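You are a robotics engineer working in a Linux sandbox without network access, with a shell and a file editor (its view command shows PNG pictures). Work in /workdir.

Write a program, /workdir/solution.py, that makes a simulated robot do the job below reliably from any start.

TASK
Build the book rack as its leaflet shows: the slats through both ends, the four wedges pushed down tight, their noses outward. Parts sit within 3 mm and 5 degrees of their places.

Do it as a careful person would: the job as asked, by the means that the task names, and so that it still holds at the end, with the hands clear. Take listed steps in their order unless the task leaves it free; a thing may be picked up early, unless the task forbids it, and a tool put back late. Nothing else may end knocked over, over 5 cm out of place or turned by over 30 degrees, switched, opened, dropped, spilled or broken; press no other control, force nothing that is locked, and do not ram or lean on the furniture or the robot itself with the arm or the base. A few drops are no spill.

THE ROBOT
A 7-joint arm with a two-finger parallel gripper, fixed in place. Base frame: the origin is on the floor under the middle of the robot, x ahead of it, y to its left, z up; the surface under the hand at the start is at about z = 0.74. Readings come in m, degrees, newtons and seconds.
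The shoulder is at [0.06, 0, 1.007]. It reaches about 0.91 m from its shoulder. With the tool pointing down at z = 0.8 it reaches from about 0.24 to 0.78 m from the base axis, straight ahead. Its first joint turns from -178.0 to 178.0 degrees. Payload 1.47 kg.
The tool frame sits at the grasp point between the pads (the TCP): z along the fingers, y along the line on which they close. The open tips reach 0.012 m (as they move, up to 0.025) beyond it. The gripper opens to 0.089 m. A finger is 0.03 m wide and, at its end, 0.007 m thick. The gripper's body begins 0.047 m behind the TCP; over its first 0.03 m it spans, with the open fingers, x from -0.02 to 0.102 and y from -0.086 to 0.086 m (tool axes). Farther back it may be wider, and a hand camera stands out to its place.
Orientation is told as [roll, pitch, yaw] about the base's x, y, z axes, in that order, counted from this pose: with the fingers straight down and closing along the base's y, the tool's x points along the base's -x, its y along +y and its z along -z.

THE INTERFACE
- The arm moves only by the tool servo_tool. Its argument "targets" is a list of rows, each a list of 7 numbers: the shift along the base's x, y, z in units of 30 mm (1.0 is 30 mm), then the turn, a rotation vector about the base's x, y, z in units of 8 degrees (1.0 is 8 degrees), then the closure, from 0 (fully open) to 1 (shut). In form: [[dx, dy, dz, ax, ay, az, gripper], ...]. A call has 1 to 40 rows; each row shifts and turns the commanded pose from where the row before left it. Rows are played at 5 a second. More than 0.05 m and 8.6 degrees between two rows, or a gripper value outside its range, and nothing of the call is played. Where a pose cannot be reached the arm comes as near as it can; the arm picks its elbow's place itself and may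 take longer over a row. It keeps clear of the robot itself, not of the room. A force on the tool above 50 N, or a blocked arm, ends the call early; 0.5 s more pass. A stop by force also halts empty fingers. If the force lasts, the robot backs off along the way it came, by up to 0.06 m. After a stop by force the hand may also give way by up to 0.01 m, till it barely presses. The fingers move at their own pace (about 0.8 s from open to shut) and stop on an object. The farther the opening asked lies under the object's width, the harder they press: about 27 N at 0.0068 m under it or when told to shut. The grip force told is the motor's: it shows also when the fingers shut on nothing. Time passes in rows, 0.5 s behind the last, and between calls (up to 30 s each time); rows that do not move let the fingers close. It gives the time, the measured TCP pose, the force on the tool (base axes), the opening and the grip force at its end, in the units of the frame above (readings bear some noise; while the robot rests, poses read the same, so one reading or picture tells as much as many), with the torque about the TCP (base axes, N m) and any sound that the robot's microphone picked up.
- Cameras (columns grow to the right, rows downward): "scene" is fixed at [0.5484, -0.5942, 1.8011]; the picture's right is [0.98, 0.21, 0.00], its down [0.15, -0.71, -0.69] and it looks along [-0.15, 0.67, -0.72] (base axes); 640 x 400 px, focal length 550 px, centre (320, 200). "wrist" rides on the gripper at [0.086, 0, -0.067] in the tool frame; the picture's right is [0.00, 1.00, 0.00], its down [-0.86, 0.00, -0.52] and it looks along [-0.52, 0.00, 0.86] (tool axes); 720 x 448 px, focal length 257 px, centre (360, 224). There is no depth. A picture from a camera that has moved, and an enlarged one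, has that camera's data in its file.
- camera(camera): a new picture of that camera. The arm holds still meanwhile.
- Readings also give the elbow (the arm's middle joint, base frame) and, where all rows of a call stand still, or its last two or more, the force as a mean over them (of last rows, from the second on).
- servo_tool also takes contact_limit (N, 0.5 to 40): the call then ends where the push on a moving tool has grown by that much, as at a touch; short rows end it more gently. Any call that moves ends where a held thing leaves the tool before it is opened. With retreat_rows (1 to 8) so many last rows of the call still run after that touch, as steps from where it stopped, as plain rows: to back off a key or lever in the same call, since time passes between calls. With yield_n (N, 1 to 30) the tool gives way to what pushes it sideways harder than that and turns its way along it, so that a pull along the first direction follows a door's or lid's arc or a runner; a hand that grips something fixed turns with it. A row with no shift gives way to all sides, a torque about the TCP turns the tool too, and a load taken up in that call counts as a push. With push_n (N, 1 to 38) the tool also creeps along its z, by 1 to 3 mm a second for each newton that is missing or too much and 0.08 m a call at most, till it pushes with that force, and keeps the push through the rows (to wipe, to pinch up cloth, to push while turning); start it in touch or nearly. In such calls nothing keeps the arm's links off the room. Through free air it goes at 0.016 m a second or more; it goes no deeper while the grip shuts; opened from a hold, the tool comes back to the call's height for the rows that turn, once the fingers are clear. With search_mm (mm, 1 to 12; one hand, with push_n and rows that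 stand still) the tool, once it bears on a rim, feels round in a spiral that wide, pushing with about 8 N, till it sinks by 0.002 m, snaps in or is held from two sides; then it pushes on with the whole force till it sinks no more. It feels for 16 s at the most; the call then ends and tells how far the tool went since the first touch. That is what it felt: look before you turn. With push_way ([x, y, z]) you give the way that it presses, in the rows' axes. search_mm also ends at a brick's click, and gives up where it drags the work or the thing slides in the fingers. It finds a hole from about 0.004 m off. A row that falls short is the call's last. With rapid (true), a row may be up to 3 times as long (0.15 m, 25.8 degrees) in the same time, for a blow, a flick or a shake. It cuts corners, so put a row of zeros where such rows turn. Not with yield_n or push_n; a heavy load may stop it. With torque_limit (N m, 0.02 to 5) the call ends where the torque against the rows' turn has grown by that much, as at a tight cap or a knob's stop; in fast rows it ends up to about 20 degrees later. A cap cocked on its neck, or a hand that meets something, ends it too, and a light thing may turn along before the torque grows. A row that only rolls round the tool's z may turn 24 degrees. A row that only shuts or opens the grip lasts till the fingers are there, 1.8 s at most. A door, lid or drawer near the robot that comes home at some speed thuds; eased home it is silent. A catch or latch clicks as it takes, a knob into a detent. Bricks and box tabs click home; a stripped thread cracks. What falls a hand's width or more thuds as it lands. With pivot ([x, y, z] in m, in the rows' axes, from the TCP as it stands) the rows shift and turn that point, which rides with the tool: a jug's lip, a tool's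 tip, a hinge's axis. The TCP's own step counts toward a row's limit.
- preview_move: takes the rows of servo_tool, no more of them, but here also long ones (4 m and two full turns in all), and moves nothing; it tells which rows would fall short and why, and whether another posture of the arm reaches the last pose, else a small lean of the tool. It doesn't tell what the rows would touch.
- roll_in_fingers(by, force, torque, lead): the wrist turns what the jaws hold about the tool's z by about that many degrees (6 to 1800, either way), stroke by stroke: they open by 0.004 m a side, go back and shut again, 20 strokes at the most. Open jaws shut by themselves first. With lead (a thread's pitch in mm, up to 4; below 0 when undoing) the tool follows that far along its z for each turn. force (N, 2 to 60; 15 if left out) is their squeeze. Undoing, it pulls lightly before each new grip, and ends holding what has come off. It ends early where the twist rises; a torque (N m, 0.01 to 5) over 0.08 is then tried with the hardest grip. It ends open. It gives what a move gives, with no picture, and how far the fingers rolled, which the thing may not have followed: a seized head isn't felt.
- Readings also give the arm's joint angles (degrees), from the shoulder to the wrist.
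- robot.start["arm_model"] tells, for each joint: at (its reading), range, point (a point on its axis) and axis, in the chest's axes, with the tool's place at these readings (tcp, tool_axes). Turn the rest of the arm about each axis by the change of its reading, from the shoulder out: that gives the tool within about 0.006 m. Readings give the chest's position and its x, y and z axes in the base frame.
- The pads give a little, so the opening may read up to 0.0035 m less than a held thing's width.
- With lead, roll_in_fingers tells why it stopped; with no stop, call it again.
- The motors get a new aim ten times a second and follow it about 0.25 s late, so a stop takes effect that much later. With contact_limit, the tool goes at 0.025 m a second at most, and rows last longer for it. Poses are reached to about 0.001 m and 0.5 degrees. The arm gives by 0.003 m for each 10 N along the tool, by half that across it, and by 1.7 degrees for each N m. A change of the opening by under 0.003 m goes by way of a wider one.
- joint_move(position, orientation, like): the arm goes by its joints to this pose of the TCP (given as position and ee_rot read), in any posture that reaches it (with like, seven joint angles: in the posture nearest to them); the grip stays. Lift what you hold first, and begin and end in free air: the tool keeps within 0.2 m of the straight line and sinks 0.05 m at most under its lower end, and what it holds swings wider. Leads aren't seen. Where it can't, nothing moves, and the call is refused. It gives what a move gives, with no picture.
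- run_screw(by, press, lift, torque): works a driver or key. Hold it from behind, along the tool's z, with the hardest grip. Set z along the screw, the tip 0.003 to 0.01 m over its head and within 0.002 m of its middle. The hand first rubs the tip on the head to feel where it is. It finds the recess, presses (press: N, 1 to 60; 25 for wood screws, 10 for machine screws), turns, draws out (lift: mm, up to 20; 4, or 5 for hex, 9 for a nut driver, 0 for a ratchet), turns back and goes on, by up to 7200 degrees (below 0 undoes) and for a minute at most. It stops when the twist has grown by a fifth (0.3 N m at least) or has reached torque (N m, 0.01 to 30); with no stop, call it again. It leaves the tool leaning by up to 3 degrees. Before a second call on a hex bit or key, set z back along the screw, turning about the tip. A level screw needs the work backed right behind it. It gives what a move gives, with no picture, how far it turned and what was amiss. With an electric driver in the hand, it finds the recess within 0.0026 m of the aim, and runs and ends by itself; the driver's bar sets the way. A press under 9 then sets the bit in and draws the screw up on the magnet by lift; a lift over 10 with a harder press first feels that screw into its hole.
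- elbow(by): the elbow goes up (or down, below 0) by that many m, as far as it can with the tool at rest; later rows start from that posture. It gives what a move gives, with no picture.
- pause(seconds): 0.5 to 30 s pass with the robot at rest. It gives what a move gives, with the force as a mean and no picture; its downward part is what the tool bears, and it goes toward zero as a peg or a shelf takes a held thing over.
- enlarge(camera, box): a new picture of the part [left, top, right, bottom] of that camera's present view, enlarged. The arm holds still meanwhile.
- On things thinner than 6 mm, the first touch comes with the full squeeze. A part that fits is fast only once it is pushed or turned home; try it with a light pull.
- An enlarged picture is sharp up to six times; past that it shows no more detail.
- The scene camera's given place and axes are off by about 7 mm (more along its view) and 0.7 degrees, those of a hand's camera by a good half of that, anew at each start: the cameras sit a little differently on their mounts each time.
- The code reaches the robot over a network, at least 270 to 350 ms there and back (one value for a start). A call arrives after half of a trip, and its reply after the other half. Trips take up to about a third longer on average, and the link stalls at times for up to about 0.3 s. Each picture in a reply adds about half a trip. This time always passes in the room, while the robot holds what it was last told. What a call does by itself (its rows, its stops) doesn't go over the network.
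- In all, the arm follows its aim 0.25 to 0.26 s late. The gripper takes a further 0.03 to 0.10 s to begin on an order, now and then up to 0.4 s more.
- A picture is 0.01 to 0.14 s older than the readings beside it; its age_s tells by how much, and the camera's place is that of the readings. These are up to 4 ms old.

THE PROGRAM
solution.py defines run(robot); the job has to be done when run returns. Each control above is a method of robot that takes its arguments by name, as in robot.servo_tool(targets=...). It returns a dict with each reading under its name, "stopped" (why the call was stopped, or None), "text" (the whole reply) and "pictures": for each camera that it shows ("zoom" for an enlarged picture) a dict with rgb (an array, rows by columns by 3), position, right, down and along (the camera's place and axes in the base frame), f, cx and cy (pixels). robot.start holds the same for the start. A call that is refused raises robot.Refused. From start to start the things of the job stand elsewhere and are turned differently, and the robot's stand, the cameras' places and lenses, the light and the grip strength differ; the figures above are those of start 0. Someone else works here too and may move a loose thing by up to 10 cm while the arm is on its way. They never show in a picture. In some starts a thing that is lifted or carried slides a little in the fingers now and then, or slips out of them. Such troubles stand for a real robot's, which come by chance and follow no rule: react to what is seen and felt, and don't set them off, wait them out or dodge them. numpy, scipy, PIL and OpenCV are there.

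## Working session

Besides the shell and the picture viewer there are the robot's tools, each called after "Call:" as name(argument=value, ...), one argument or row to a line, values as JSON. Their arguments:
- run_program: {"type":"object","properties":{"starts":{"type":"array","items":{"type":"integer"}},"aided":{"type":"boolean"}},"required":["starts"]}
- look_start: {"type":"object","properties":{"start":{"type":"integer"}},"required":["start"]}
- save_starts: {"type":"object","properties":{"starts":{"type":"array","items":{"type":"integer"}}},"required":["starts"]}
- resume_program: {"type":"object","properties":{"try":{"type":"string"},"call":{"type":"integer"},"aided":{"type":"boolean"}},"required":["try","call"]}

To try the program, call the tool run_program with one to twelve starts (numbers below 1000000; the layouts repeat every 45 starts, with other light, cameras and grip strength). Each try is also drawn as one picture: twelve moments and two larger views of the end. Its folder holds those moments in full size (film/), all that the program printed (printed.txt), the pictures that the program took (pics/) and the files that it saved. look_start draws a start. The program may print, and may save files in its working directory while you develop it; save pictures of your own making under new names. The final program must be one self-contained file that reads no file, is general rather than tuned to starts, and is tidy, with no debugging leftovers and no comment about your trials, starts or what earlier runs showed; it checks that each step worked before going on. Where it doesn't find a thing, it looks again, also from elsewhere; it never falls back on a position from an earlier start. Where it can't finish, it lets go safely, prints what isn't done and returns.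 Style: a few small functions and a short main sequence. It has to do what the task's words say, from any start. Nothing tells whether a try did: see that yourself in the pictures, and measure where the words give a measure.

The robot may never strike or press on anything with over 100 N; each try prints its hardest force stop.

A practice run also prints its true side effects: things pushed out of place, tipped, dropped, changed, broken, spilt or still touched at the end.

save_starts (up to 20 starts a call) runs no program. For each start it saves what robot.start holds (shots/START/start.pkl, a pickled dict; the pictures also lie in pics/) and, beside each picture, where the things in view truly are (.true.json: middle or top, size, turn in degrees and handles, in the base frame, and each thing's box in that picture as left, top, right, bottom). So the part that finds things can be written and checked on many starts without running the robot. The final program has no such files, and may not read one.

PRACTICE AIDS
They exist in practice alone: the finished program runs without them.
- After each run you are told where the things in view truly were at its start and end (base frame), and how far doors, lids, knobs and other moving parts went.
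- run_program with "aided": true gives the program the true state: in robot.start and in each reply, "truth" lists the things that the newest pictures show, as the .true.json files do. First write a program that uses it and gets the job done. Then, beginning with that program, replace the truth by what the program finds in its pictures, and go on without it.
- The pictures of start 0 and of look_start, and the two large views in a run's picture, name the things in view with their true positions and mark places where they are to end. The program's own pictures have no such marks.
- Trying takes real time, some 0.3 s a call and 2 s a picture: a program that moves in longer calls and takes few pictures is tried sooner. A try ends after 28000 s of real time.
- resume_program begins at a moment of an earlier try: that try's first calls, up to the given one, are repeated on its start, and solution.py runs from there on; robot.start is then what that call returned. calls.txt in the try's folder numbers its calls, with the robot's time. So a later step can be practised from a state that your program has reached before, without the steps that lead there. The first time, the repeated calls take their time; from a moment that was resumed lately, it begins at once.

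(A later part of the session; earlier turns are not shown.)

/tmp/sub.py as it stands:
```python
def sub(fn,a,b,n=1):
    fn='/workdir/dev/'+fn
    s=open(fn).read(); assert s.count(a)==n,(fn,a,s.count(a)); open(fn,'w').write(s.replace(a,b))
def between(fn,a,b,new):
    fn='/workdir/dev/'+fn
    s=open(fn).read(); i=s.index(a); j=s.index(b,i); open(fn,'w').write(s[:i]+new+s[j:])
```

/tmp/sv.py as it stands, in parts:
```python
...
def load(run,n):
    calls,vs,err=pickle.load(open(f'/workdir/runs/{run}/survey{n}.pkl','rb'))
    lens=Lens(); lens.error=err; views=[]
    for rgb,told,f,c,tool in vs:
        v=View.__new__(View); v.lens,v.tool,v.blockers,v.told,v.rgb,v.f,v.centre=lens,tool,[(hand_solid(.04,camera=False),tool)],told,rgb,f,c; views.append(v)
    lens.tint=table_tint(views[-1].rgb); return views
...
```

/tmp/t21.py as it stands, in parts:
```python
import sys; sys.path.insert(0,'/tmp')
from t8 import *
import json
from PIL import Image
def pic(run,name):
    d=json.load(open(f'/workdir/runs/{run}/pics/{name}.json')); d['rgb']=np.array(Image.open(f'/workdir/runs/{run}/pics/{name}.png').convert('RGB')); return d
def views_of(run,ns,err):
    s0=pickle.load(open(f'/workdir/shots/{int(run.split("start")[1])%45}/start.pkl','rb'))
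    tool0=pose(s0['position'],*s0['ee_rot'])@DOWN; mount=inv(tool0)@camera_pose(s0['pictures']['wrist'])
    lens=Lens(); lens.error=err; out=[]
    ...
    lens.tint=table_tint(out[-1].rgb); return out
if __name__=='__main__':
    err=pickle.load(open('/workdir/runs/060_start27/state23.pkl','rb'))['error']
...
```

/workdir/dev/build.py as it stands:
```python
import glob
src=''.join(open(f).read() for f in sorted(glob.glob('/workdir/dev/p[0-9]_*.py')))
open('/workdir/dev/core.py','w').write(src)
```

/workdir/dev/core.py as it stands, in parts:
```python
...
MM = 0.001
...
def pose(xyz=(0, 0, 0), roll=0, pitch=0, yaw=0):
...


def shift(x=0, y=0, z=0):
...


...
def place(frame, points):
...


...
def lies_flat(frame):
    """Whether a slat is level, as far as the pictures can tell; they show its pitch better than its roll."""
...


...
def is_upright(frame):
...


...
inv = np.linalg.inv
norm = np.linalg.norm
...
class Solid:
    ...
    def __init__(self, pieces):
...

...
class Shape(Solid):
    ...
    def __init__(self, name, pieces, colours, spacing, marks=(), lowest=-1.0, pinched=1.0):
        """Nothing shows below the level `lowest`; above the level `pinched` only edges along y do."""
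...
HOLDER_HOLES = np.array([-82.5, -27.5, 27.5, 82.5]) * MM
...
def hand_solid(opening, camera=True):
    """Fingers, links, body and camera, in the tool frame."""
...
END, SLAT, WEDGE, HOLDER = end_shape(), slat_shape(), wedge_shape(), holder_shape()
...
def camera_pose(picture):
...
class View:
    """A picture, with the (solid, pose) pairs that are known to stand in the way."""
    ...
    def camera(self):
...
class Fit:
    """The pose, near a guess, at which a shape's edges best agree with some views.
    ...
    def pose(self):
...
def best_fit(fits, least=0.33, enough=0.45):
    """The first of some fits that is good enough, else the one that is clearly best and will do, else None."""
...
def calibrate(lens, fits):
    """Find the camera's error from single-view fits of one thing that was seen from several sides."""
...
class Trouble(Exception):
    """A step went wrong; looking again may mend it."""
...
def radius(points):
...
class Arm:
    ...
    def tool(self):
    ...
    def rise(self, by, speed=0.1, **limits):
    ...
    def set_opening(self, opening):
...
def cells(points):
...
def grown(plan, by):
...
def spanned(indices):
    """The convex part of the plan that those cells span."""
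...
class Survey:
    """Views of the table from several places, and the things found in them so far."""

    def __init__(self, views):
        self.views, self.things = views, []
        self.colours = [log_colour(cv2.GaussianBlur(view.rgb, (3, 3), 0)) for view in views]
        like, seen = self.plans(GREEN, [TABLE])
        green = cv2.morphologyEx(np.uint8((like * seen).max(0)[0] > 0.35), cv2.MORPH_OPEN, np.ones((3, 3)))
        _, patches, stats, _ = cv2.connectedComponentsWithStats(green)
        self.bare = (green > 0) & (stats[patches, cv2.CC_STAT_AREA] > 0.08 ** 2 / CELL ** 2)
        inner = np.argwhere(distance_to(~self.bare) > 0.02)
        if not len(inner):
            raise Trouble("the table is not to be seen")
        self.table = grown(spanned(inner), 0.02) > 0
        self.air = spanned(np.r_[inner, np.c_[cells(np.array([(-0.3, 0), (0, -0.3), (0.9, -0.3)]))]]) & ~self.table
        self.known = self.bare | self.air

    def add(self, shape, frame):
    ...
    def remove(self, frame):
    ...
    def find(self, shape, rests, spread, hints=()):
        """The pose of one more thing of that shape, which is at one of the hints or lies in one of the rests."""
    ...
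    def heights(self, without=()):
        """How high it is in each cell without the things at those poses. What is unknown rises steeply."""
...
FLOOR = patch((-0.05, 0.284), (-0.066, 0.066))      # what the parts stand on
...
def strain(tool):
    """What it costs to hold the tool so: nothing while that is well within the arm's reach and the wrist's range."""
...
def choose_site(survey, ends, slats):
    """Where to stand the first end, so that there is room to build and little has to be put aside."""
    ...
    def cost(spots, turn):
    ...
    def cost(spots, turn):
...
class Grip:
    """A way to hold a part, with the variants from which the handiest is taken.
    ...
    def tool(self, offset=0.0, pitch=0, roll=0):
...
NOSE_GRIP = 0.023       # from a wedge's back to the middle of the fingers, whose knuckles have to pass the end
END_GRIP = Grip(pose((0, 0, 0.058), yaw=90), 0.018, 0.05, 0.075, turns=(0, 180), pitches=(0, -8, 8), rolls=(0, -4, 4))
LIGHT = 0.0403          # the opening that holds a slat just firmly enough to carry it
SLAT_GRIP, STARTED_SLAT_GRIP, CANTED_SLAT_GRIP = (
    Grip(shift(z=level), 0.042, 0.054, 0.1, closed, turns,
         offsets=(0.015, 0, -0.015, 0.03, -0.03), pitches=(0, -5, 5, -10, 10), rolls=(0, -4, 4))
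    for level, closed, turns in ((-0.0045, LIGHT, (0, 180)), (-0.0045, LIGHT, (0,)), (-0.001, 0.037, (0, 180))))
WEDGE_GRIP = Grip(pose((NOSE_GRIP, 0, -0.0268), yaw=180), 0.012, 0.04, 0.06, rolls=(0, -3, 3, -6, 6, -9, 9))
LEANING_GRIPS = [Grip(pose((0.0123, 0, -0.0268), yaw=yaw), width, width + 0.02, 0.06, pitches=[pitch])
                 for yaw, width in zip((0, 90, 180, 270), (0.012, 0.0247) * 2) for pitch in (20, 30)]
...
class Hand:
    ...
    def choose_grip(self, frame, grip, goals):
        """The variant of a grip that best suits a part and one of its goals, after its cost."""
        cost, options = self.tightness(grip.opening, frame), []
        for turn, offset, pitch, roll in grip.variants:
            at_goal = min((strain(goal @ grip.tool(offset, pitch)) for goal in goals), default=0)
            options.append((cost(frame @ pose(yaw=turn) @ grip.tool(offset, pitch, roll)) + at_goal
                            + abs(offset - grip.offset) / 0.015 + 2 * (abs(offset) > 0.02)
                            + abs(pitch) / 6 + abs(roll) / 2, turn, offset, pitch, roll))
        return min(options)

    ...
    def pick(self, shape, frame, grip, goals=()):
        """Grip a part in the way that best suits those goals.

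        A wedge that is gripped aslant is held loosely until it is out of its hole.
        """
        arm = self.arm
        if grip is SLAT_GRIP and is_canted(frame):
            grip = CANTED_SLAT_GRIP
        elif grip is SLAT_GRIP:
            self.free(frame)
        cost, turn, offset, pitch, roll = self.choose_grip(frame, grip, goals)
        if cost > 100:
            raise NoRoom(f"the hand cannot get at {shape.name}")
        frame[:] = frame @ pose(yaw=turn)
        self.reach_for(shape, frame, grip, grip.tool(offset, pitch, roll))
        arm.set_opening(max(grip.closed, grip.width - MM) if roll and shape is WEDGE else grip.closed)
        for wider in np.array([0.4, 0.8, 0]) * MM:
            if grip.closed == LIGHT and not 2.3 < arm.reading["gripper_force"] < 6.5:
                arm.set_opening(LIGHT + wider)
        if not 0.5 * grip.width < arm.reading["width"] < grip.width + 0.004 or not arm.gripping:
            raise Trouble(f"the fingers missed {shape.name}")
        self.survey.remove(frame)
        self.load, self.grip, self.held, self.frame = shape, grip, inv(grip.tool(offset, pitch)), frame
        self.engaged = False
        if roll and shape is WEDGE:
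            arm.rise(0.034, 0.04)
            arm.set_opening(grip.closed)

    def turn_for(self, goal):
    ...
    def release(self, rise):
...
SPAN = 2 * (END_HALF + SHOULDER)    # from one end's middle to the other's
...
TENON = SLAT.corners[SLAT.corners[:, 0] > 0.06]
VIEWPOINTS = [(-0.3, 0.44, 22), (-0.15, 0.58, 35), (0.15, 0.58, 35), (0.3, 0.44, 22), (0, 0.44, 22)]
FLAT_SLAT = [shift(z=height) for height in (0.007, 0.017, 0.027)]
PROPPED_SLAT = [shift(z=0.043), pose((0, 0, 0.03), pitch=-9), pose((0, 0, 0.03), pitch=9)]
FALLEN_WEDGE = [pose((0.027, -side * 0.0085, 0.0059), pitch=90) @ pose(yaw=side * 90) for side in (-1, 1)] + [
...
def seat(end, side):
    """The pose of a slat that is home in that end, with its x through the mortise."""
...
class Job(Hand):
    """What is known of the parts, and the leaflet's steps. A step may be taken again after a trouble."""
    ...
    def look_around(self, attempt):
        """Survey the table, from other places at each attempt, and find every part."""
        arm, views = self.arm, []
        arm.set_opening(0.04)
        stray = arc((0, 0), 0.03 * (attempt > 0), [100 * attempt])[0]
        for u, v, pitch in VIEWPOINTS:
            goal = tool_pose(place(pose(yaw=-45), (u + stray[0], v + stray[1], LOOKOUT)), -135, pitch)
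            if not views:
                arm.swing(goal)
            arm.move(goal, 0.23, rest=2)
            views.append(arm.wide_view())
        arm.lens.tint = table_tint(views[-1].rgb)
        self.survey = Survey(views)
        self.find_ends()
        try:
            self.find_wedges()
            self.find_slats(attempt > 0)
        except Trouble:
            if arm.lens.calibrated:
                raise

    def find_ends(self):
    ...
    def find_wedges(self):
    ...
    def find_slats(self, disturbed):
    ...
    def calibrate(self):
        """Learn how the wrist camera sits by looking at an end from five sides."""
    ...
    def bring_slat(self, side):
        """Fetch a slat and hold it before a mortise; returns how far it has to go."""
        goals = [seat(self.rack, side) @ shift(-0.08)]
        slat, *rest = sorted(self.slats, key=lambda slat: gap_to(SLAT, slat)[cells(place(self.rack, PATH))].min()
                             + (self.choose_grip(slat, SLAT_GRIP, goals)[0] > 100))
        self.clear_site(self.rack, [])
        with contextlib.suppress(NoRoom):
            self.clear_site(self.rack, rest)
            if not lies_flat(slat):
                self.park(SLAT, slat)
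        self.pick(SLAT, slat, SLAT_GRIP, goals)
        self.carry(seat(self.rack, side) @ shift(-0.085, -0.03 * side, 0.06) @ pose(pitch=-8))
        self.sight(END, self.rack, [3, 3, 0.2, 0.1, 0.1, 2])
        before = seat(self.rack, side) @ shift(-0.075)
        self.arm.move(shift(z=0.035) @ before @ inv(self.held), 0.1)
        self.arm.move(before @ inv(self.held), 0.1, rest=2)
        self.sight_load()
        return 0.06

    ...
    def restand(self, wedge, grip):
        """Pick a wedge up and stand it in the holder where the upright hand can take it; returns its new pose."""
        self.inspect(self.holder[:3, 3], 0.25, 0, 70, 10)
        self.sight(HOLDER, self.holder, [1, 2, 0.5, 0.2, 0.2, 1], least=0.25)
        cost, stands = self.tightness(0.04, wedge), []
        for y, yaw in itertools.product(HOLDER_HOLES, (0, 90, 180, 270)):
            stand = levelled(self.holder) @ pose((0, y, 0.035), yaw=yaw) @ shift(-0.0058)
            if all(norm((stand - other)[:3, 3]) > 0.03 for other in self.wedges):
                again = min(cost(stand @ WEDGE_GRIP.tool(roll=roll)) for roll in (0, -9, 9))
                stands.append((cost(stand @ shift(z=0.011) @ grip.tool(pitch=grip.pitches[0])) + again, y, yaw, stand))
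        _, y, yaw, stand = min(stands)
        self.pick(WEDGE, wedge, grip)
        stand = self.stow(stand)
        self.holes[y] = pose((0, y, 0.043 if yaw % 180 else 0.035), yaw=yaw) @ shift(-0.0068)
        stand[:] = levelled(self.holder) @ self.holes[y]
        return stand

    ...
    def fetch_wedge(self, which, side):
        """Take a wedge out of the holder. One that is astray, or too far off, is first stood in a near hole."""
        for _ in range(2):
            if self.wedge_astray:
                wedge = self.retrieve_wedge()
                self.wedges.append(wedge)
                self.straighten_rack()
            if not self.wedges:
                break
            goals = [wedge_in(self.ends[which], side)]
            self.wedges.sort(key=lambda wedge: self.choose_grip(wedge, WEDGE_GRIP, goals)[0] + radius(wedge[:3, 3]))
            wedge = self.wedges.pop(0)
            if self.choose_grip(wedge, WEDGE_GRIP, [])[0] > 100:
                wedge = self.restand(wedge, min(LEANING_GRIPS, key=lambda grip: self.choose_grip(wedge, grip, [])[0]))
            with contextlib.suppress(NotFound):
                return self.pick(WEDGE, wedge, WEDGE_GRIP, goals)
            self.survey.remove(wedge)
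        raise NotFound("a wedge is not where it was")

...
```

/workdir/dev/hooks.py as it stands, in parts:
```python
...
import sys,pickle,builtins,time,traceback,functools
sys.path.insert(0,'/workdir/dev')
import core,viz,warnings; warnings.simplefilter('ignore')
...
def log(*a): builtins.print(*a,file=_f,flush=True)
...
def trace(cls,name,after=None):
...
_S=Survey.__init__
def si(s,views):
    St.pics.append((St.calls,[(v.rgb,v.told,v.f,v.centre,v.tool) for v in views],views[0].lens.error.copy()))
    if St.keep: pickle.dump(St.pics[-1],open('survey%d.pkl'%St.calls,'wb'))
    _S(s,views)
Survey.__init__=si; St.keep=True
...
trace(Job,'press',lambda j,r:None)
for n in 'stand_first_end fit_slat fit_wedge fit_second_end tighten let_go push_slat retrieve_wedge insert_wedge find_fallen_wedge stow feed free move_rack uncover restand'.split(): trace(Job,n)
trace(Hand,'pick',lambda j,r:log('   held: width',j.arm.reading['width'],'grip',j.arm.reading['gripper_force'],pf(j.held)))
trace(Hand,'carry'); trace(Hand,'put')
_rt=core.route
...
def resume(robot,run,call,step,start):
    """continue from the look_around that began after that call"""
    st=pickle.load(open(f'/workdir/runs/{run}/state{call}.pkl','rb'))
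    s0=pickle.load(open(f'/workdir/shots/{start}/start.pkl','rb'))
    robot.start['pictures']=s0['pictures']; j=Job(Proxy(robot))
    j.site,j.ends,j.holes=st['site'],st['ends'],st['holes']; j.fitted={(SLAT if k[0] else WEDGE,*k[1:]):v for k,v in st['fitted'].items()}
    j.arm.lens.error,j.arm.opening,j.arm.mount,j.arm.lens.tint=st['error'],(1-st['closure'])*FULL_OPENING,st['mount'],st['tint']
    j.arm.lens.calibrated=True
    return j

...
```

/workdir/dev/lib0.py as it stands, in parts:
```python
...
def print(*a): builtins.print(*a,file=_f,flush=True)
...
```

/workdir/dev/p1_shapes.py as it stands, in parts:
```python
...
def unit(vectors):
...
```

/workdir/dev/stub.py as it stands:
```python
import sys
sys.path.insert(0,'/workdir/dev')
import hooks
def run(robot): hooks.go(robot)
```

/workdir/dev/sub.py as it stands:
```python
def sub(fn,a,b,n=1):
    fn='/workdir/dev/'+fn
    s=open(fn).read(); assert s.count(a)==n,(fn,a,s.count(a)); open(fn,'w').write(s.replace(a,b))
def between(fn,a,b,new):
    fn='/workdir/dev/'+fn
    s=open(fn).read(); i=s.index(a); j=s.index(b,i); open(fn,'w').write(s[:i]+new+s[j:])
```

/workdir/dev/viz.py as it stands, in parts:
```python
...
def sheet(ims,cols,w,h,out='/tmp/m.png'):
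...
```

View /tmp/m.png

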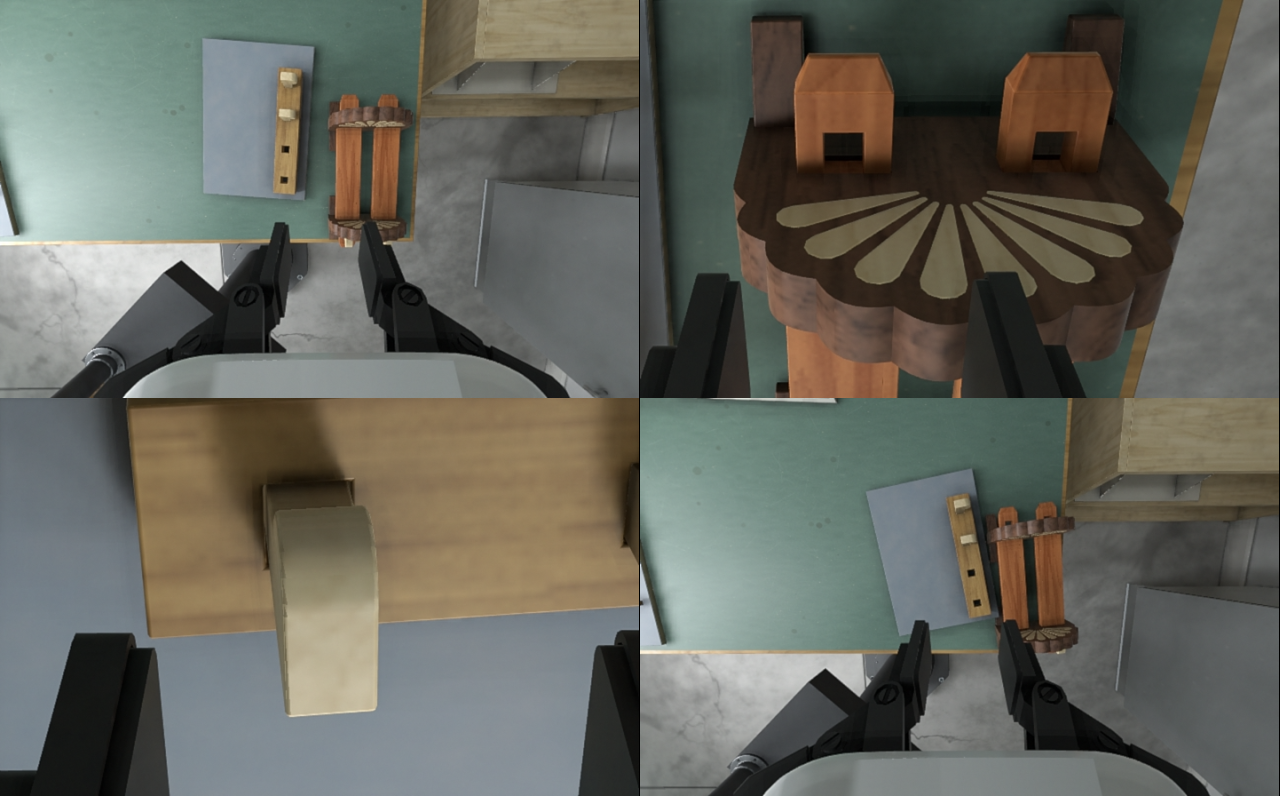

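```bash
cd /workdir; cat > solution.py <<'EOF'
import numpy as np
def show(tag,r): print(tag,r['time_s'],r['position'],r['ee_rot'],'F',r['wrist_force'],r.get('mean force'),'T',r['ft_torque'],r['width'],r['gripper_force'],r['stopped'])
def run(robot):
    show('start',robot.start); print(robot.start['text'])
    robot.camera(camera='wrist'); robot.enlarge(camera='scene',box=[320,130,560,280])
    for k in range(5):
        r=robot.servo_tool(targets=[[0,0,.25,0,0,0,1]]*4+[[0,0,0,0,0,0,1]]*2); show(k,r)
        robot.camera(camera='wrist'); robot.enlarge(camera='scene',box=[320,130,560,280])
EOF
```

```text
(no output)
```

Call:
resume_program(
  try="059_start27",
  call=386,
)

```text
start 27: the program ran to its end; ended at 834 s after 17 calls; force stops 0; side effects: book wedge3 is still touched; picture: runs/062_start27/film.png
truly, at the start (base frame, m): rack end middle [0.226, 0.471, 0.802], turned -129.0 degrees; rack end middle [0.408, 0.349, 0.807], turned -15.0 degrees; slat middle [0.024, 0.68, 0.767], turned 47.0 degrees; slat middle [0.385, 0.574, 0.746], turned -59.0 degrees; wedge middle [0.496, 0.16, 0.782], turned -50.0 degrees; wedge middle [0.538, 0.196, 0.782], turned -50.0 degrees; wedge middle [0.58, 0.231, 0.782], turned -50.0 degrees; wedge middle [0.622, 0.267, 0.782], turned -50.0 degrees; wedge board middle [0.528, 0.276, 0.759], turned -50.0 degrees
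truly, at the end (base frame, m): rack end middle [0.666, 0.127, 0.802], turned -135.0 degrees; rack end middle [0.539, 0.002, 0.802], turned 45.0 degrees; slat middle [0.579, 0.088, 0.785], turned 45.0 degrees; slat middle [0.626, 0.041, 0.785], turned -135.0 degrees; wedge middle [0.547, -0.036, 0.793], turned -135.0 degrees; wedge middle [0.5, 0.011, 0.793], turned -135.0 degrees; wedge middle [0.581, 0.226, 0.972], turned -48.0 degrees; wedge middle [0.623, 0.263, 0.976], turned -48.0 degrees; wedge board middle [0.533, 0.264, 0.935], turned -48.0 degrees
start 816.4 [0.6302, 0.2603, 0.8578] [6.0, 0.9, 130.9] F [0.0, 0.4, -5.5] None T [0.11, -0.41, -0.02] 0.0128 22.4 None
time_s: 816.4
position: [0.6302, 0.2603, 0.8578]
ee_rot: [6.0, 0.9, 130.9]
wrist_force: [0.0, 0.4, -5.5]
ft_torque: [0.11, -0.41, -0.02]
width: 0.0128
gripper_force: 22.4
joint angles: [53.9, 50.4, -45.3, 73.4, 31.3, 74.8, 57.9]
elbow: [0.2387, 0.1775, 1.1635]
joints allow a turn about the tool's z of: [130.0, -250.0]
chest position: [-0.0002, 0.0001, 1.007]
chest axes: [[1.0, 0.0, -0.0001], [0.0, 1.0, 0.0], [0.0001, 0.0, 1.0]]
0 819.6 [0.6301, 0.2603, 0.8884] [5.9, 0.9, 131.0] F [1.1, -0.1, -5.1] [-0.14, -0.01, -4.85] T [0.08, -0.38, 0.0] 0.0128 21.9 None
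1 822.8 [0.6299, 0.2597, 0.9191] [5.9, 0.9, 131.0] F [0.3, 0.8, -5.6] [0.04, -0.14, -4.65] T [0.08, -0.41, 0.01] 0.0128 21.7 None
2 826.6 [0.6295, 0.2598, 0.9487] [5.9, 0.9, 131.0] F [0.3, -0.1, -5.5] [0.16, 0.1, -4.8] T [0.07, -0.37, 0.01] 0.0128 21.6 None
3 829.8 [0.629, 0.2596, 0.9792] [5.9, 0.9, 131.0] F [0.2, 0.3, -4.2] [-0.43, -0.11, -4.86] T [0.11, -0.44, -0.03] 0.0128 21.7 None
4 833.0 [0.6295, 0.2597, 1.0091] [5.9, 0.9, 131.0] F [-0.1, -0.3, -5.7] [0.07, -0.1, -4.89] T [0.05, -0.42, -0.03] 0.0128 21.8 None
```

```bash
cd /workdir/dev; cp stub.py ../solution.py; cat > /tmp/e62.py <<'EOF'
import sys; sys.path.insert(0,'/workdir/dev')
from sub import *
sub('p6_hand.py',', 0.012, 0.04, 0.06, rolls=(0, -3, 3, -6, 6, -9, 9))',', 0.012, 0.04, 0.06)')
sub('p6_hand.py','''        """Grip a part in the way that best suits those goals.

        A wedge that is gripped aslant is held loosely until it is out of its hole.
        """
''','''        """Grip a part in the way that best suits those goals."""
''')
sub('p6_hand.py','arm.set_opening(max(grip.closed, grip.width - MM) if roll and shape is WEDGE else grip.closed)','arm.set_opening(grip.closed)')
sub('p6_hand.py','''        if roll and shape is WEDGE:
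            arm.rise(0.034, 0.04)
            arm.set_opening(grip.closed)
''','''        if shape is WEDGE and is_upright(frame):
            self.draw_wedge()

    def draw_wedge(self):
        """Lift the gripped wedge out of its hole, and feel that the holder does not come along."""
        self.arm.rise(0.034, 0.06, rest=3)
        if self.arm.reading["mean force"][2] < -1.3:
            self.arm.rise(-0.034, 0.03, contact_limit=8)
            self.release(self.grip.hover)
            raise Trouble("the wedge sticks in the holder")
''')
sub('p7_job.py','''                again = min(cost(stand @ WEDGE_GRIP.tool(roll=roll)) for roll in (0, -9, 9))
                stands.append((cost(stand @ shift(z=0.011) @ grip.tool(pitch=grip.pitches[0])) + again, y, yaw, stand))
''','''                tools = shift(z=0.011) @ grip.tool(pitch=grip.pitches[0]), WEDGE_GRIP.tool()
                stands.append((sum(cost(stand @ tool) for tool in tools) + (yaw % 180 > 0), y, yaw, stand))
''')
sub('p7_job.py','One that is astray, or too far off, is first stood in a near hole.','One that is astray or hard to get at is first stood there anew.')
# more places to look from, and the table as seen before
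sub('p7_job.py','''(0.3, 0.44, 22), (0, 0.44, 22)]
''','''(0.3, 0.44, 22), (0, 0.44, 22)]
MORE_VIEWPOINTS = [(-0.3, 0.35, 22), *VIEWPOINTS[:-1], (0.3, 0.35, 22), VIEWPOINTS[-1]]
''')
sub('p7_job.py','for u, v, pitch in VIEWPOINTS:','for u, v, pitch in MORE_VIEWPOINTS if attempt > 1 else VIEWPOINTS:')
sub('p7_job.py','''        self.survey = Survey(views)
''','''        self.survey = Survey(views, self.site is not None and self.survey.table)
''')
sub('p4_survey.py','''    def __init__(self, views):
''','''    def __init__(self, views, table=False):
        """table tells where the table is known to be, though it may now be covered."""
''')
sub('p4_survey.py','self.table = grown(spanned(inner), 0.02) > 0','self.table = (grown(spanned(inner), 0.02) > 0) | table')
sub('hooks.py','def si(s,views):','def si(s,views,*a):'); sub('hooks.py','    _S(s,views)','    _S(s,views,*a)')
sub('hooks.py','    j.arm.lens.calibrated=True\n','    j.arm.lens.calibrated=True; j.survey=type("S",(),{"table":False})\n')
sub('hooks.py',"move_rack uncover restand'","move_rack uncover restand'")
sub('hooks.py',"trace(Hand,'carry')","trace(Hand,'draw_wedge',lambda j,r:log('   drawn',j.arm.reading['mean force'])); trace(Hand,'carry')")
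EOF
python3 /tmp/e62.py; python3 build.py; awk 'length>120' core.py; python3 /tmp/unused.py core.py
cat > /tmp/t24.py <<'EOF'
import sys; sys.path.insert(0,'/tmp')
from t21 import *
from multiprocessing import Pool
import core
def first(run):
    ns=sorted(int(os.path.basename(f)[:3]) for f in glob.glob(f'/workdir/runs/{run}/pics/*_wrist.png'))
    return ns[6:11]
import os
def f(run):
    sv=sorted(int(re.findall(r'(\d+)\.pkl',f)[0]) for f in glob.glob(f'/workdir/runs/{run}/survey*.pkl'))
    j=Job.__new__(Job); j.arm=A(); j.load=None; j.site=None; j.ends=[]; j.fitted={}; j.holes={y: pose((-0.0073, y, 0.035), pitch=-0.7) for y in HOLDER_HOLES}
    try:
        if sv: views=load(run,sv[1])
        else:
            views=views_of(run,first(run),np.eye(4)); L=views[0].lens
            early=Survey(views); ends=[early.find(END,[shift(z=.004)],[4,4,4,3,3,4]) for _ in range(2)]; end=min(ends,key=lambda e:norm(e[:2,3]-.35))
            zs=sorted(int(os.path.basename(f)[:3]) for f in glob.glob(f'/workdir/runs/{run}/pics/*_zoom.png'))[:5]
            vs=[]
            for n in zs:
                p=pic(run,'%03d_zoom'%n); tool=camera_pose(p)@inv(views[0].told)@views[0].tool; vs.append(View(p,L,tool,[(hand_solid(.04,camera=False),tool)]))
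            for spreads,turn in (((5,8,11),2),((1,3,6),.5),((.5,),.3)):
                fits=[best_fit((Fit(END,end,[v],[s]*3+[turn]*3) for s in spreads),least=.4,enough=.5) for v in vs]; end=calibrate(L,[x for x in fits if x])
        j.survey=Survey(views); j.find_ends(); j.find_wedges(); j.find_slats(False)
    except Exception as e: return run,None,repr(e)
    names={id(v):k for k,v in vars(core).items() if isinstance(v,Shape)}
    s=j.survey
    pickle.dump(dict(things=[(names[id(a)],b) for a,b in s.things],ends=j.ends,slats=j.slats,wedges=j.wedges,holder=j.holder,table=s.table,known=s.known,bare=s.bare,air=s.air),open(f'/tmp/lay{int(run.split("start")[1])%45}.pkl','wb'))
    return run,len(j.wedges),[round(float(radius(w[:3,3])),3) for w in j.wedges]
if __name__=='__main__':
    best={}
    for d in sorted(glob.glob('/workdir/runs/0[3-6][0-9]_start*')):
        r=d.split('/')[-1]; n=int(r.split('start')[1])%45
        if (os.path.exists(d+'/state0.pkl') and len(glob.glob(d+'/survey*.pkl'))>3) or (r[:3] in('058','059') and n not in best): best[n]=r
    for r in Pool(2).imap(f,[best[k] for k in sorted(best)]): print(*r,flush=True)
EOF
python3 /tmp/t24.py
```

```text
unused: []
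196 [(33, 'guesses'), (28, 'choose_site'), (26, 'route'), (26, 'choose_parking'), (24, 'free'), (23, 'pick'), (22, 'sight_load'), (22, 'fit_slat'), (22, '__init__'), (21, 'push_slat'), (20, 'look_around'), (20, 'fit_second_end')]
057_start225 4 [0.5, 0.545, 0.591, 0.639]
057_start226 4 [0.47, 0.523, 0.577, 0.631]
057_start227 4 [0.454, 0.494, 0.537, 0.582]
057_start228 4 [0.577, 0.622, 0.669, 0.717]
057_start229 4 [0.446, 0.479, 0.515, 0.555]
057_start230 4 [0.577, 0.624, 0.672, 0.721]
057_start231 4 [0.502, 0.556, 0.611, 0.665]
057_start232 4 [0.569, 0.606, 0.646, 0.688]
057_start233 4 [0.547, 0.594, 0.642, 0.691]
057_start234 4 [0.488, 0.536, 0.586, 0.636]
057_start235 4 [0.581, 0.631, 0.683, 0.735]
057_start236 4 [0.461, 0.508, 0.556, 0.605]
056_start147 4 [0.422, 0.471, 0.521, 0.572]
056_start148 4 [0.579, 0.614, 0.652, 0.692]
056_start149 4 [0.504, 0.549, 0.596, 0.645]
056_start150 4 [0.5, 0.538, 0.58, 0.623]
056_start151 4 [0.513, 0.558, 0.605, 0.653]
056_start152 4 [0.389, 0.441, 0.493, 0.545]
056_start153 4 [0.493, 0.538, 0.585, 0.633]
056_start154 4 [0.544, 0.585, 0.628, 0.672]
059_start20 4 [0.534, 0.586, 0.638, 0.691]
059_start21 4 [0.562, 0.607, 0.653, 0.701]
059_start22 4 [0.463, 0.499, 0.538, 0.58]
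059_start23 4 [0.5, 0.54, 0.582, 0.626]
060_start24 4 [0.628, 0.668, 0.711, 0.754]
060_start25 4 [0.493, 0.54, 0.59, 0.64]
059_start26 4 [0.452, 0.491, 0.532, 0.576]
060_start27 4 [0.461, 0.513, 0.566, 0.619]
059_start28 4 [0.453, 0.482, 0.515, 0.552]
059_start29 4 [0.569, 0.612, 0.657, 0.704]
059_start30 4 [0.534, 0.577, 0.622, 0.669]
059_start31 4 [0.483, 0.522, 0.564, 0.608]
```

```bash
cd /workdir/dev; cat > /tmp/t25.py <<'EOF'
import sys; sys.path.insert(0,'/tmp')
from t21 import *
from multiprocessing import Pool
import core,importlib.util
def lay(n,C=core):
    d=pickle.load(open(f'/tmp/lay{n}.pkl','rb'))
    s=C.Survey.__new__(C.Survey); s.things=[(getattr(C,a),b) for a,b in d['things']]; s.table,s.known,s.bare,s.air=d['table'],d['known'],d['bare'],d['air']
    j=C.Job.__new__(C.Job); j.arm=A(); j.load=None; j.site=None; j.survey=s; j.ends,j.slats,j.wedges,j.holder=d['ends'],d['slats'],d['wedges'],d['holder']; j.fitted={}; j.parts={}
    j.holes={y: pose((-0.0073, y, 0.035), pitch=-0.7) for y in HOLDER_HOLES}
    return j
spec=importlib.util.spec_from_file_location('old','/tmp/core_058.py'); old=importlib.util.module_from_spec(spec); spec.loader.exec_module(old)
def site_of(C,j):
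    costs=[]; ch=C.cheapest
    def c(*a): r=ch(*a); costs.append(r[1]); return r
    C.cheapest=c
    try: return C.choose_site(j.survey,j.ends,j.slats),costs[0]
    finally: C.cheapest=ch
def f(n):
    so,co=site_of(old,lay(n,old)); j=lay(n); sn,cn=site_of(core,j)
    H=j.survey.heights(); im=cv2.cvtColor(np.uint8(np.clip(H*2500+40*(H>0),0,255)),cv2.COLOR_GRAY2BGR); im[j.survey.table&(H==0)]=(40,90,40)
    im[cells(place(so,FLOOR))]=(0,0,255); im[cells(place(sn,FLOOR))]=(0,255,255); im[cells(place(sn,END.cloud))]=(0,200,200)
    im=cv2.warpAffine(im[::-1,::-1].copy(),cv2.getRotationMatrix2D((156,156),-45,1.25),(313,313))[70:260]; cv2.putText(im,str(n),(4,14),0,.5,(255,128,0),2)
    for e in j.ends+j.slats: j.survey.remove(e)
    j.survey.add(END,sn); j.survey.add(END,sn@shift(SPAN))
    cs=[round(j.choose_grip(w,WEDGE_GRIP,[])[0]) for w in j.wedges]
    ls=[min((round(j.choose_grip(w,g,[])[0],1),k) for k,g in enumerate(LEANING_GRIPS)) for w,c in zip(j.wedges,cs) if c>100]
    return n,round(co,1),round(cn,1),round(1e3*norm((so-sn)[:2,3])),cs,ls,im
if __name__=='__main__':
    ims=[]
    for r in Pool(2).imap(f,range(32)): print(*r[:-1],flush=True); ims.append(r[-1])
    viz.sheet(ims,5,313,190)
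EOF
rm -f /tmp/m.png; python3 /tmp/t25.py
```

```text
0 0.0 0.0 0 [1, 1, 1, 1] []
1 0.2 0.2 0 [1, 1, 1, 1] []
2 0.5 0.5 0 [1, 1, 1, 1] []
3 0.1 0.1 0 [1, 1, 1, 2455] [(np.float64(3.3), 6)]
4 0.0 0.0 0 [1, 1, 1, 1] []
5 0.4 0.4 0 [1, 1, 1, 3006] [(np.float64(3.3), 6)]
6 1.4 1.4 0 [1, 1, 1, 1] []
7 0.1 0.1 0 [1, 1, 1, 1] []
8 0.5 0.5 0 [1, 1, 1, 1] []
9 0.2 0.2 0 [1, 1, 1, 1] []
10 1.9 1.9 0 [1, 1, 1, 4924] [(np.float64(3.3), 6)]
11 0.0 0.0 0 [1, 1, 1, 1] []
12 0.7 0.7 0 [1, 1, 1, 1] []
13 0.5 0.5 0 [1, 1, 1, 1] []
14 0.1 0.1 0 [1, 1, 1, 1] []
15 0.2 0.2 0 [1, 1, 1, 1] []
16 0.4 0.4 0 [1, 1, 1, 1] []
17 0.1 0.1 0 [1, 1, 1, 1] []
18 0.8 0.8 0 [1, 1, 1, 1] []
19 0.0 0.0 0 [1, 1, 1, 1] []
20 0.3 0.3 0 [1, 1, 1, 1] []
21 0.9 0.9 0 [1, 1, 1, 1] []
22 0.0 0.0 0 [1, 1, 1, 1] []
23 0.0 0.0 0 [1, 1, 1, 1] []
24 0.5 0.5 0 [1, 1, 1904, 9089] [(np.float64(3.3), 6), (np.float64(3.3), 6)]
25 1.4 1.4 0 [1, 1, 1, 1] []
26 0.5 0.5 0 [1, 1, 1, 1] []
27 1.5 2.0 403 [1, 1, 1, 1] []
28 0.2 0.2 0 [1, 1, 1, 1] []
29 0.6 0.6 0 [1, 1, 1, 464] [(np.float64(3.3), 4)]
30 0.9 0.9 0 [1, 1, 1, 1] []
31 0.0 0.0 0 [1, 1, 1, 1] []
```

View /tmp/m.png

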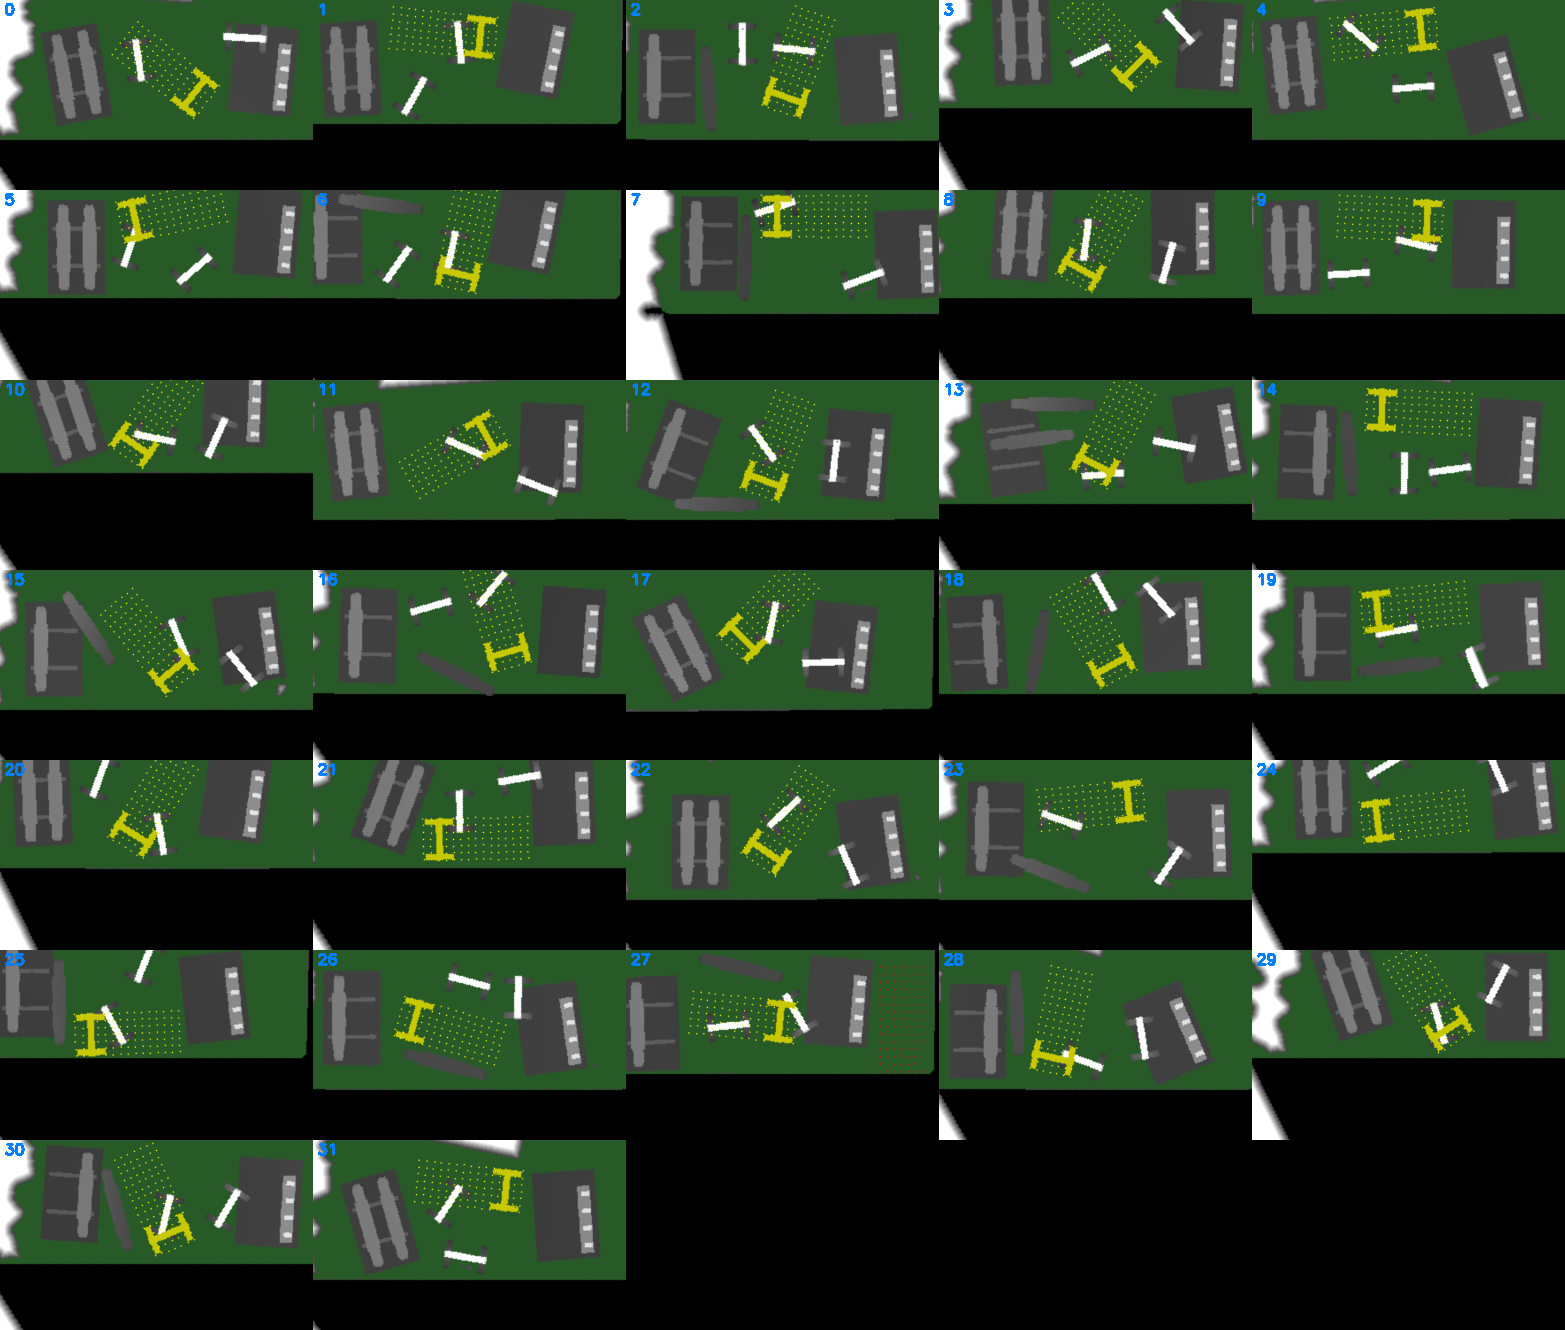

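```bash
cd /workdir/dev; cat > /tmp/t26.py <<'EOF'
import sys; sys.path.insert(0,'/tmp')
from t25 import *
def margin(j,fr,grip):
    """how far outwards it could lie and still be gripped"""
    out=unit((fr[:3,3]-SHOULDER_AT)*(1,1,0))
    for d in np.arange(0,.2,.01):
        if min(strain(pose(d*out)@fr@pose(yaw=t)@grip.tool(o,p,r)) for t,o,p,r in grip.variants)>100: return round(d*1e3)
    return 200
def f(n):
    j=lay(n); site=choose_site(j.survey,j.ends,j.slats); goals=[seat(site,s)@shift(-.08) for s in (1,)]
    return n,[(round(1e3*float(radius(s[:3,3]))),margin(j,s,SLAT_GRIP),np.round(j.choose_grip(s,SLAT_GRIP,goals),3).tolist()) for s in j.slats],[(round(1e3*float(radius(s[:3,3]))),margin(j,s,END_GRIP),round(j.choose_grip(s,END_GRIP,[])[0])) for s in j.ends]
if __name__=='__main__':
    for r in Pool(2).imap(f,range(32)):
        if min(x[1] for x in r[1]+r[2])<90 or max(x[2][0] for x in r[1])>5 or max(x[2] for x in r[2])>3: print(*r,flush=True)
EOF
python3 /tmp/t26.py
```

```text
6 [(725, 60, [0.079, 180.0, 0.015, 0.0, 0.0]), (750, 40, [1.707, 180.0, 0.015, 10.0, 0.0])] [(530, 200, 0), (505, 200, 0)]
7 [(503, 200, [204.0, 180.0, 0.015, 0.0, 0.0]), (612, 180, [0.0, 180.0, 0.015, 0.0, 0.0])] [(465, 200, 0), (640, 100, 0)]
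20 [(677, 120, [0.0, 180.0, 0.015, 0.0, 0.0]), (723, 70, [0.285, 180.0, 0.015, 0.0, 0.0])] [(456, 200, 0), (676, 80, 0)]
24 [(656, 140, [0.0, 180.0, 0.015, 0.0, 0.0]), (693, 100, [0.0, 180.0, 0.015, 0.0, 0.0])] [(696, 60, 0), (685, 60, 0)]
25 [(757, 30, [1.967, 180.0, 0.015, 10.0, 0.0]), (634, 160, [1.004, 0.0, 0.015, 0.0, 0.0])] [(658, 100, 0), (486, 200, 0)]
28 [(572, 200, [5.667, 180.0, 0.015, 10.0, 0.0]), (572, 200, [0.0, 0.0, 0.015, 0.0, 0.0])] [(424, 200, 0), (348, 200, 0)]
```

```bash
cd /workdir/dev; cat > /tmp/e63.py <<'EOF'
import sys; sys.path.insert(0,'/workdir/dev')
from sub import *
sub('p6_hand.py','''END_GRIP = Grip(pose((0, 0, 0.058), yaw=90), 0.018, 0.05, 0.075, turns=(0, 180), pitches=(0, -8, 8), rolls=(0, -4, 4))
''','''END_GRIP = Grip(pose((0, 0, 0.058), yaw=90), 0.018, 0.05, 0.075,
                turns=(0, 180), pitches=(0, -8, 8, 16), rolls=(0, -4, 4))
''')
sub('p6_hand.py','pitches=(0, -5, 5, -10, 10)','pitches=(0, -5, 5, -10, 10, 20)')
sub('p6_hand.py','+ abs(pitch) / 6 + abs(roll) / 2, turn','+ abs(pitch) / 6 + 5 * (10 < pitch < 21) + abs(roll) / 2, turn') if 0 else None
sub('p6_hand.py','''                            + abs(pitch) / 6 + abs(roll) / 2, turn''','''                            + abs(pitch) / 6 + 5 * (pitch > 10) + abs(roll) / 2, turn''')
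sub('p7_job.py','''            if not lies_flat(slat):
''','''            if not lies_flat(slat) or self.choose_grip(slat, SLAT_GRIP, goals)[3] > 10:
''')
EOF
python3 /tmp/e63.py; python3 build.py; awk 'length>120' core.py; python3 /tmp/t26.py; grep -n "choose_grip" core.py
```

```text
6 [(725, 80, [0.079, 180.0, 0.015, 0.0, 0.0]), (750, 60, [1.707, 180.0, 0.015, 10.0, 0.0])] [(530, 200, 0), (505, 200, 0)]
7 [(503, 200, [204.0, 180.0, 0.015, 0.0, 0.0]), (612, 200, [0.0, 180.0, 0.015, 0.0, 0.0])] [(465, 200, 0), (640, 110, 0)]
24 [(656, 180, [0.0, 180.0, 0.015, 0.0, 0.0]), (693, 140, [0.0, 180.0, 0.015, 0.0, 0.0])] [(696, 90, 0), (685, 70, 0)]
25 [(757, 60, [1.967, 180.0, 0.015, 10.0, 0.0]), (634, 200, [1.004, 0.0, 0.015, 0.0, 0.0])] [(658, 130, 0), (486, 200, 0)]
28 [(572, 200, [5.667, 180.0, 0.015, 10.0, 0.0]), (572, 200, [0.0, 0.0, 0.015, 0.0, 0.0])] [(424, 200, 0), (348, 200, 0)]
1136:    def choose_grip(self, frame, grip, goals):
1148:        if self.choose_grip(slat, SLAT_GRIP, [])[0] < 100:
1197:        cost, turn, offset, pitch, roll = self.choose_grip(frame, grip, goals)
1632:                             + (self.choose_grip(slat, SLAT_GRIP, goals)[0] > 100))
1636:            if not lies_flat(slat) or self.choose_grip(slat, SLAT_GRIP, goals)[3] > 10:
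1697:            options.append((self.choose_grip(wedge, grip, [])[0] + 300 * height + 2 * (yaw % 180 > 0), grip))
1719:                if self.choose_grip(wedge, fallen_grip(wedge, 45), [])[0] < 100:
1744:        if is_upright(wedge) and self.choose_grip(wedge, WEDGE_GRIP, [])[0] < 100:
1762:            self.wedges.sort(key=lambda wedge: self.choose_grip(wedge, WEDGE_GRIP, goals)[0] + radius(wedge[:3, 3]))
1764:            if self.choose_grip(wedge, WEDGE_GRIP, [])[0] > 100:
1765:                wedge = self.restand(wedge, min(LEANING_GRIPS, key=lambda grip: self.choose_grip(wedge, grip, [])[0]))
```

```bash
cd /workdir/dev; python3 - <<'EOF'
from sub import *
sub('p6_hand.py',' + 5 * (pitch > 10) + ',' + ')
EOF
python3 build.py; python3 /tmp/t26.py | tail -1; cp stub.py ../solution.py
```

```text
28 [(572, 200, [5.667, 180.0, 0.015, 10.0, 0.0]), (572, 200, [0.0, 0.0, 0.015, 0.0, 0.0])] [(424, 200, 0), (348, 200, 0)]
```

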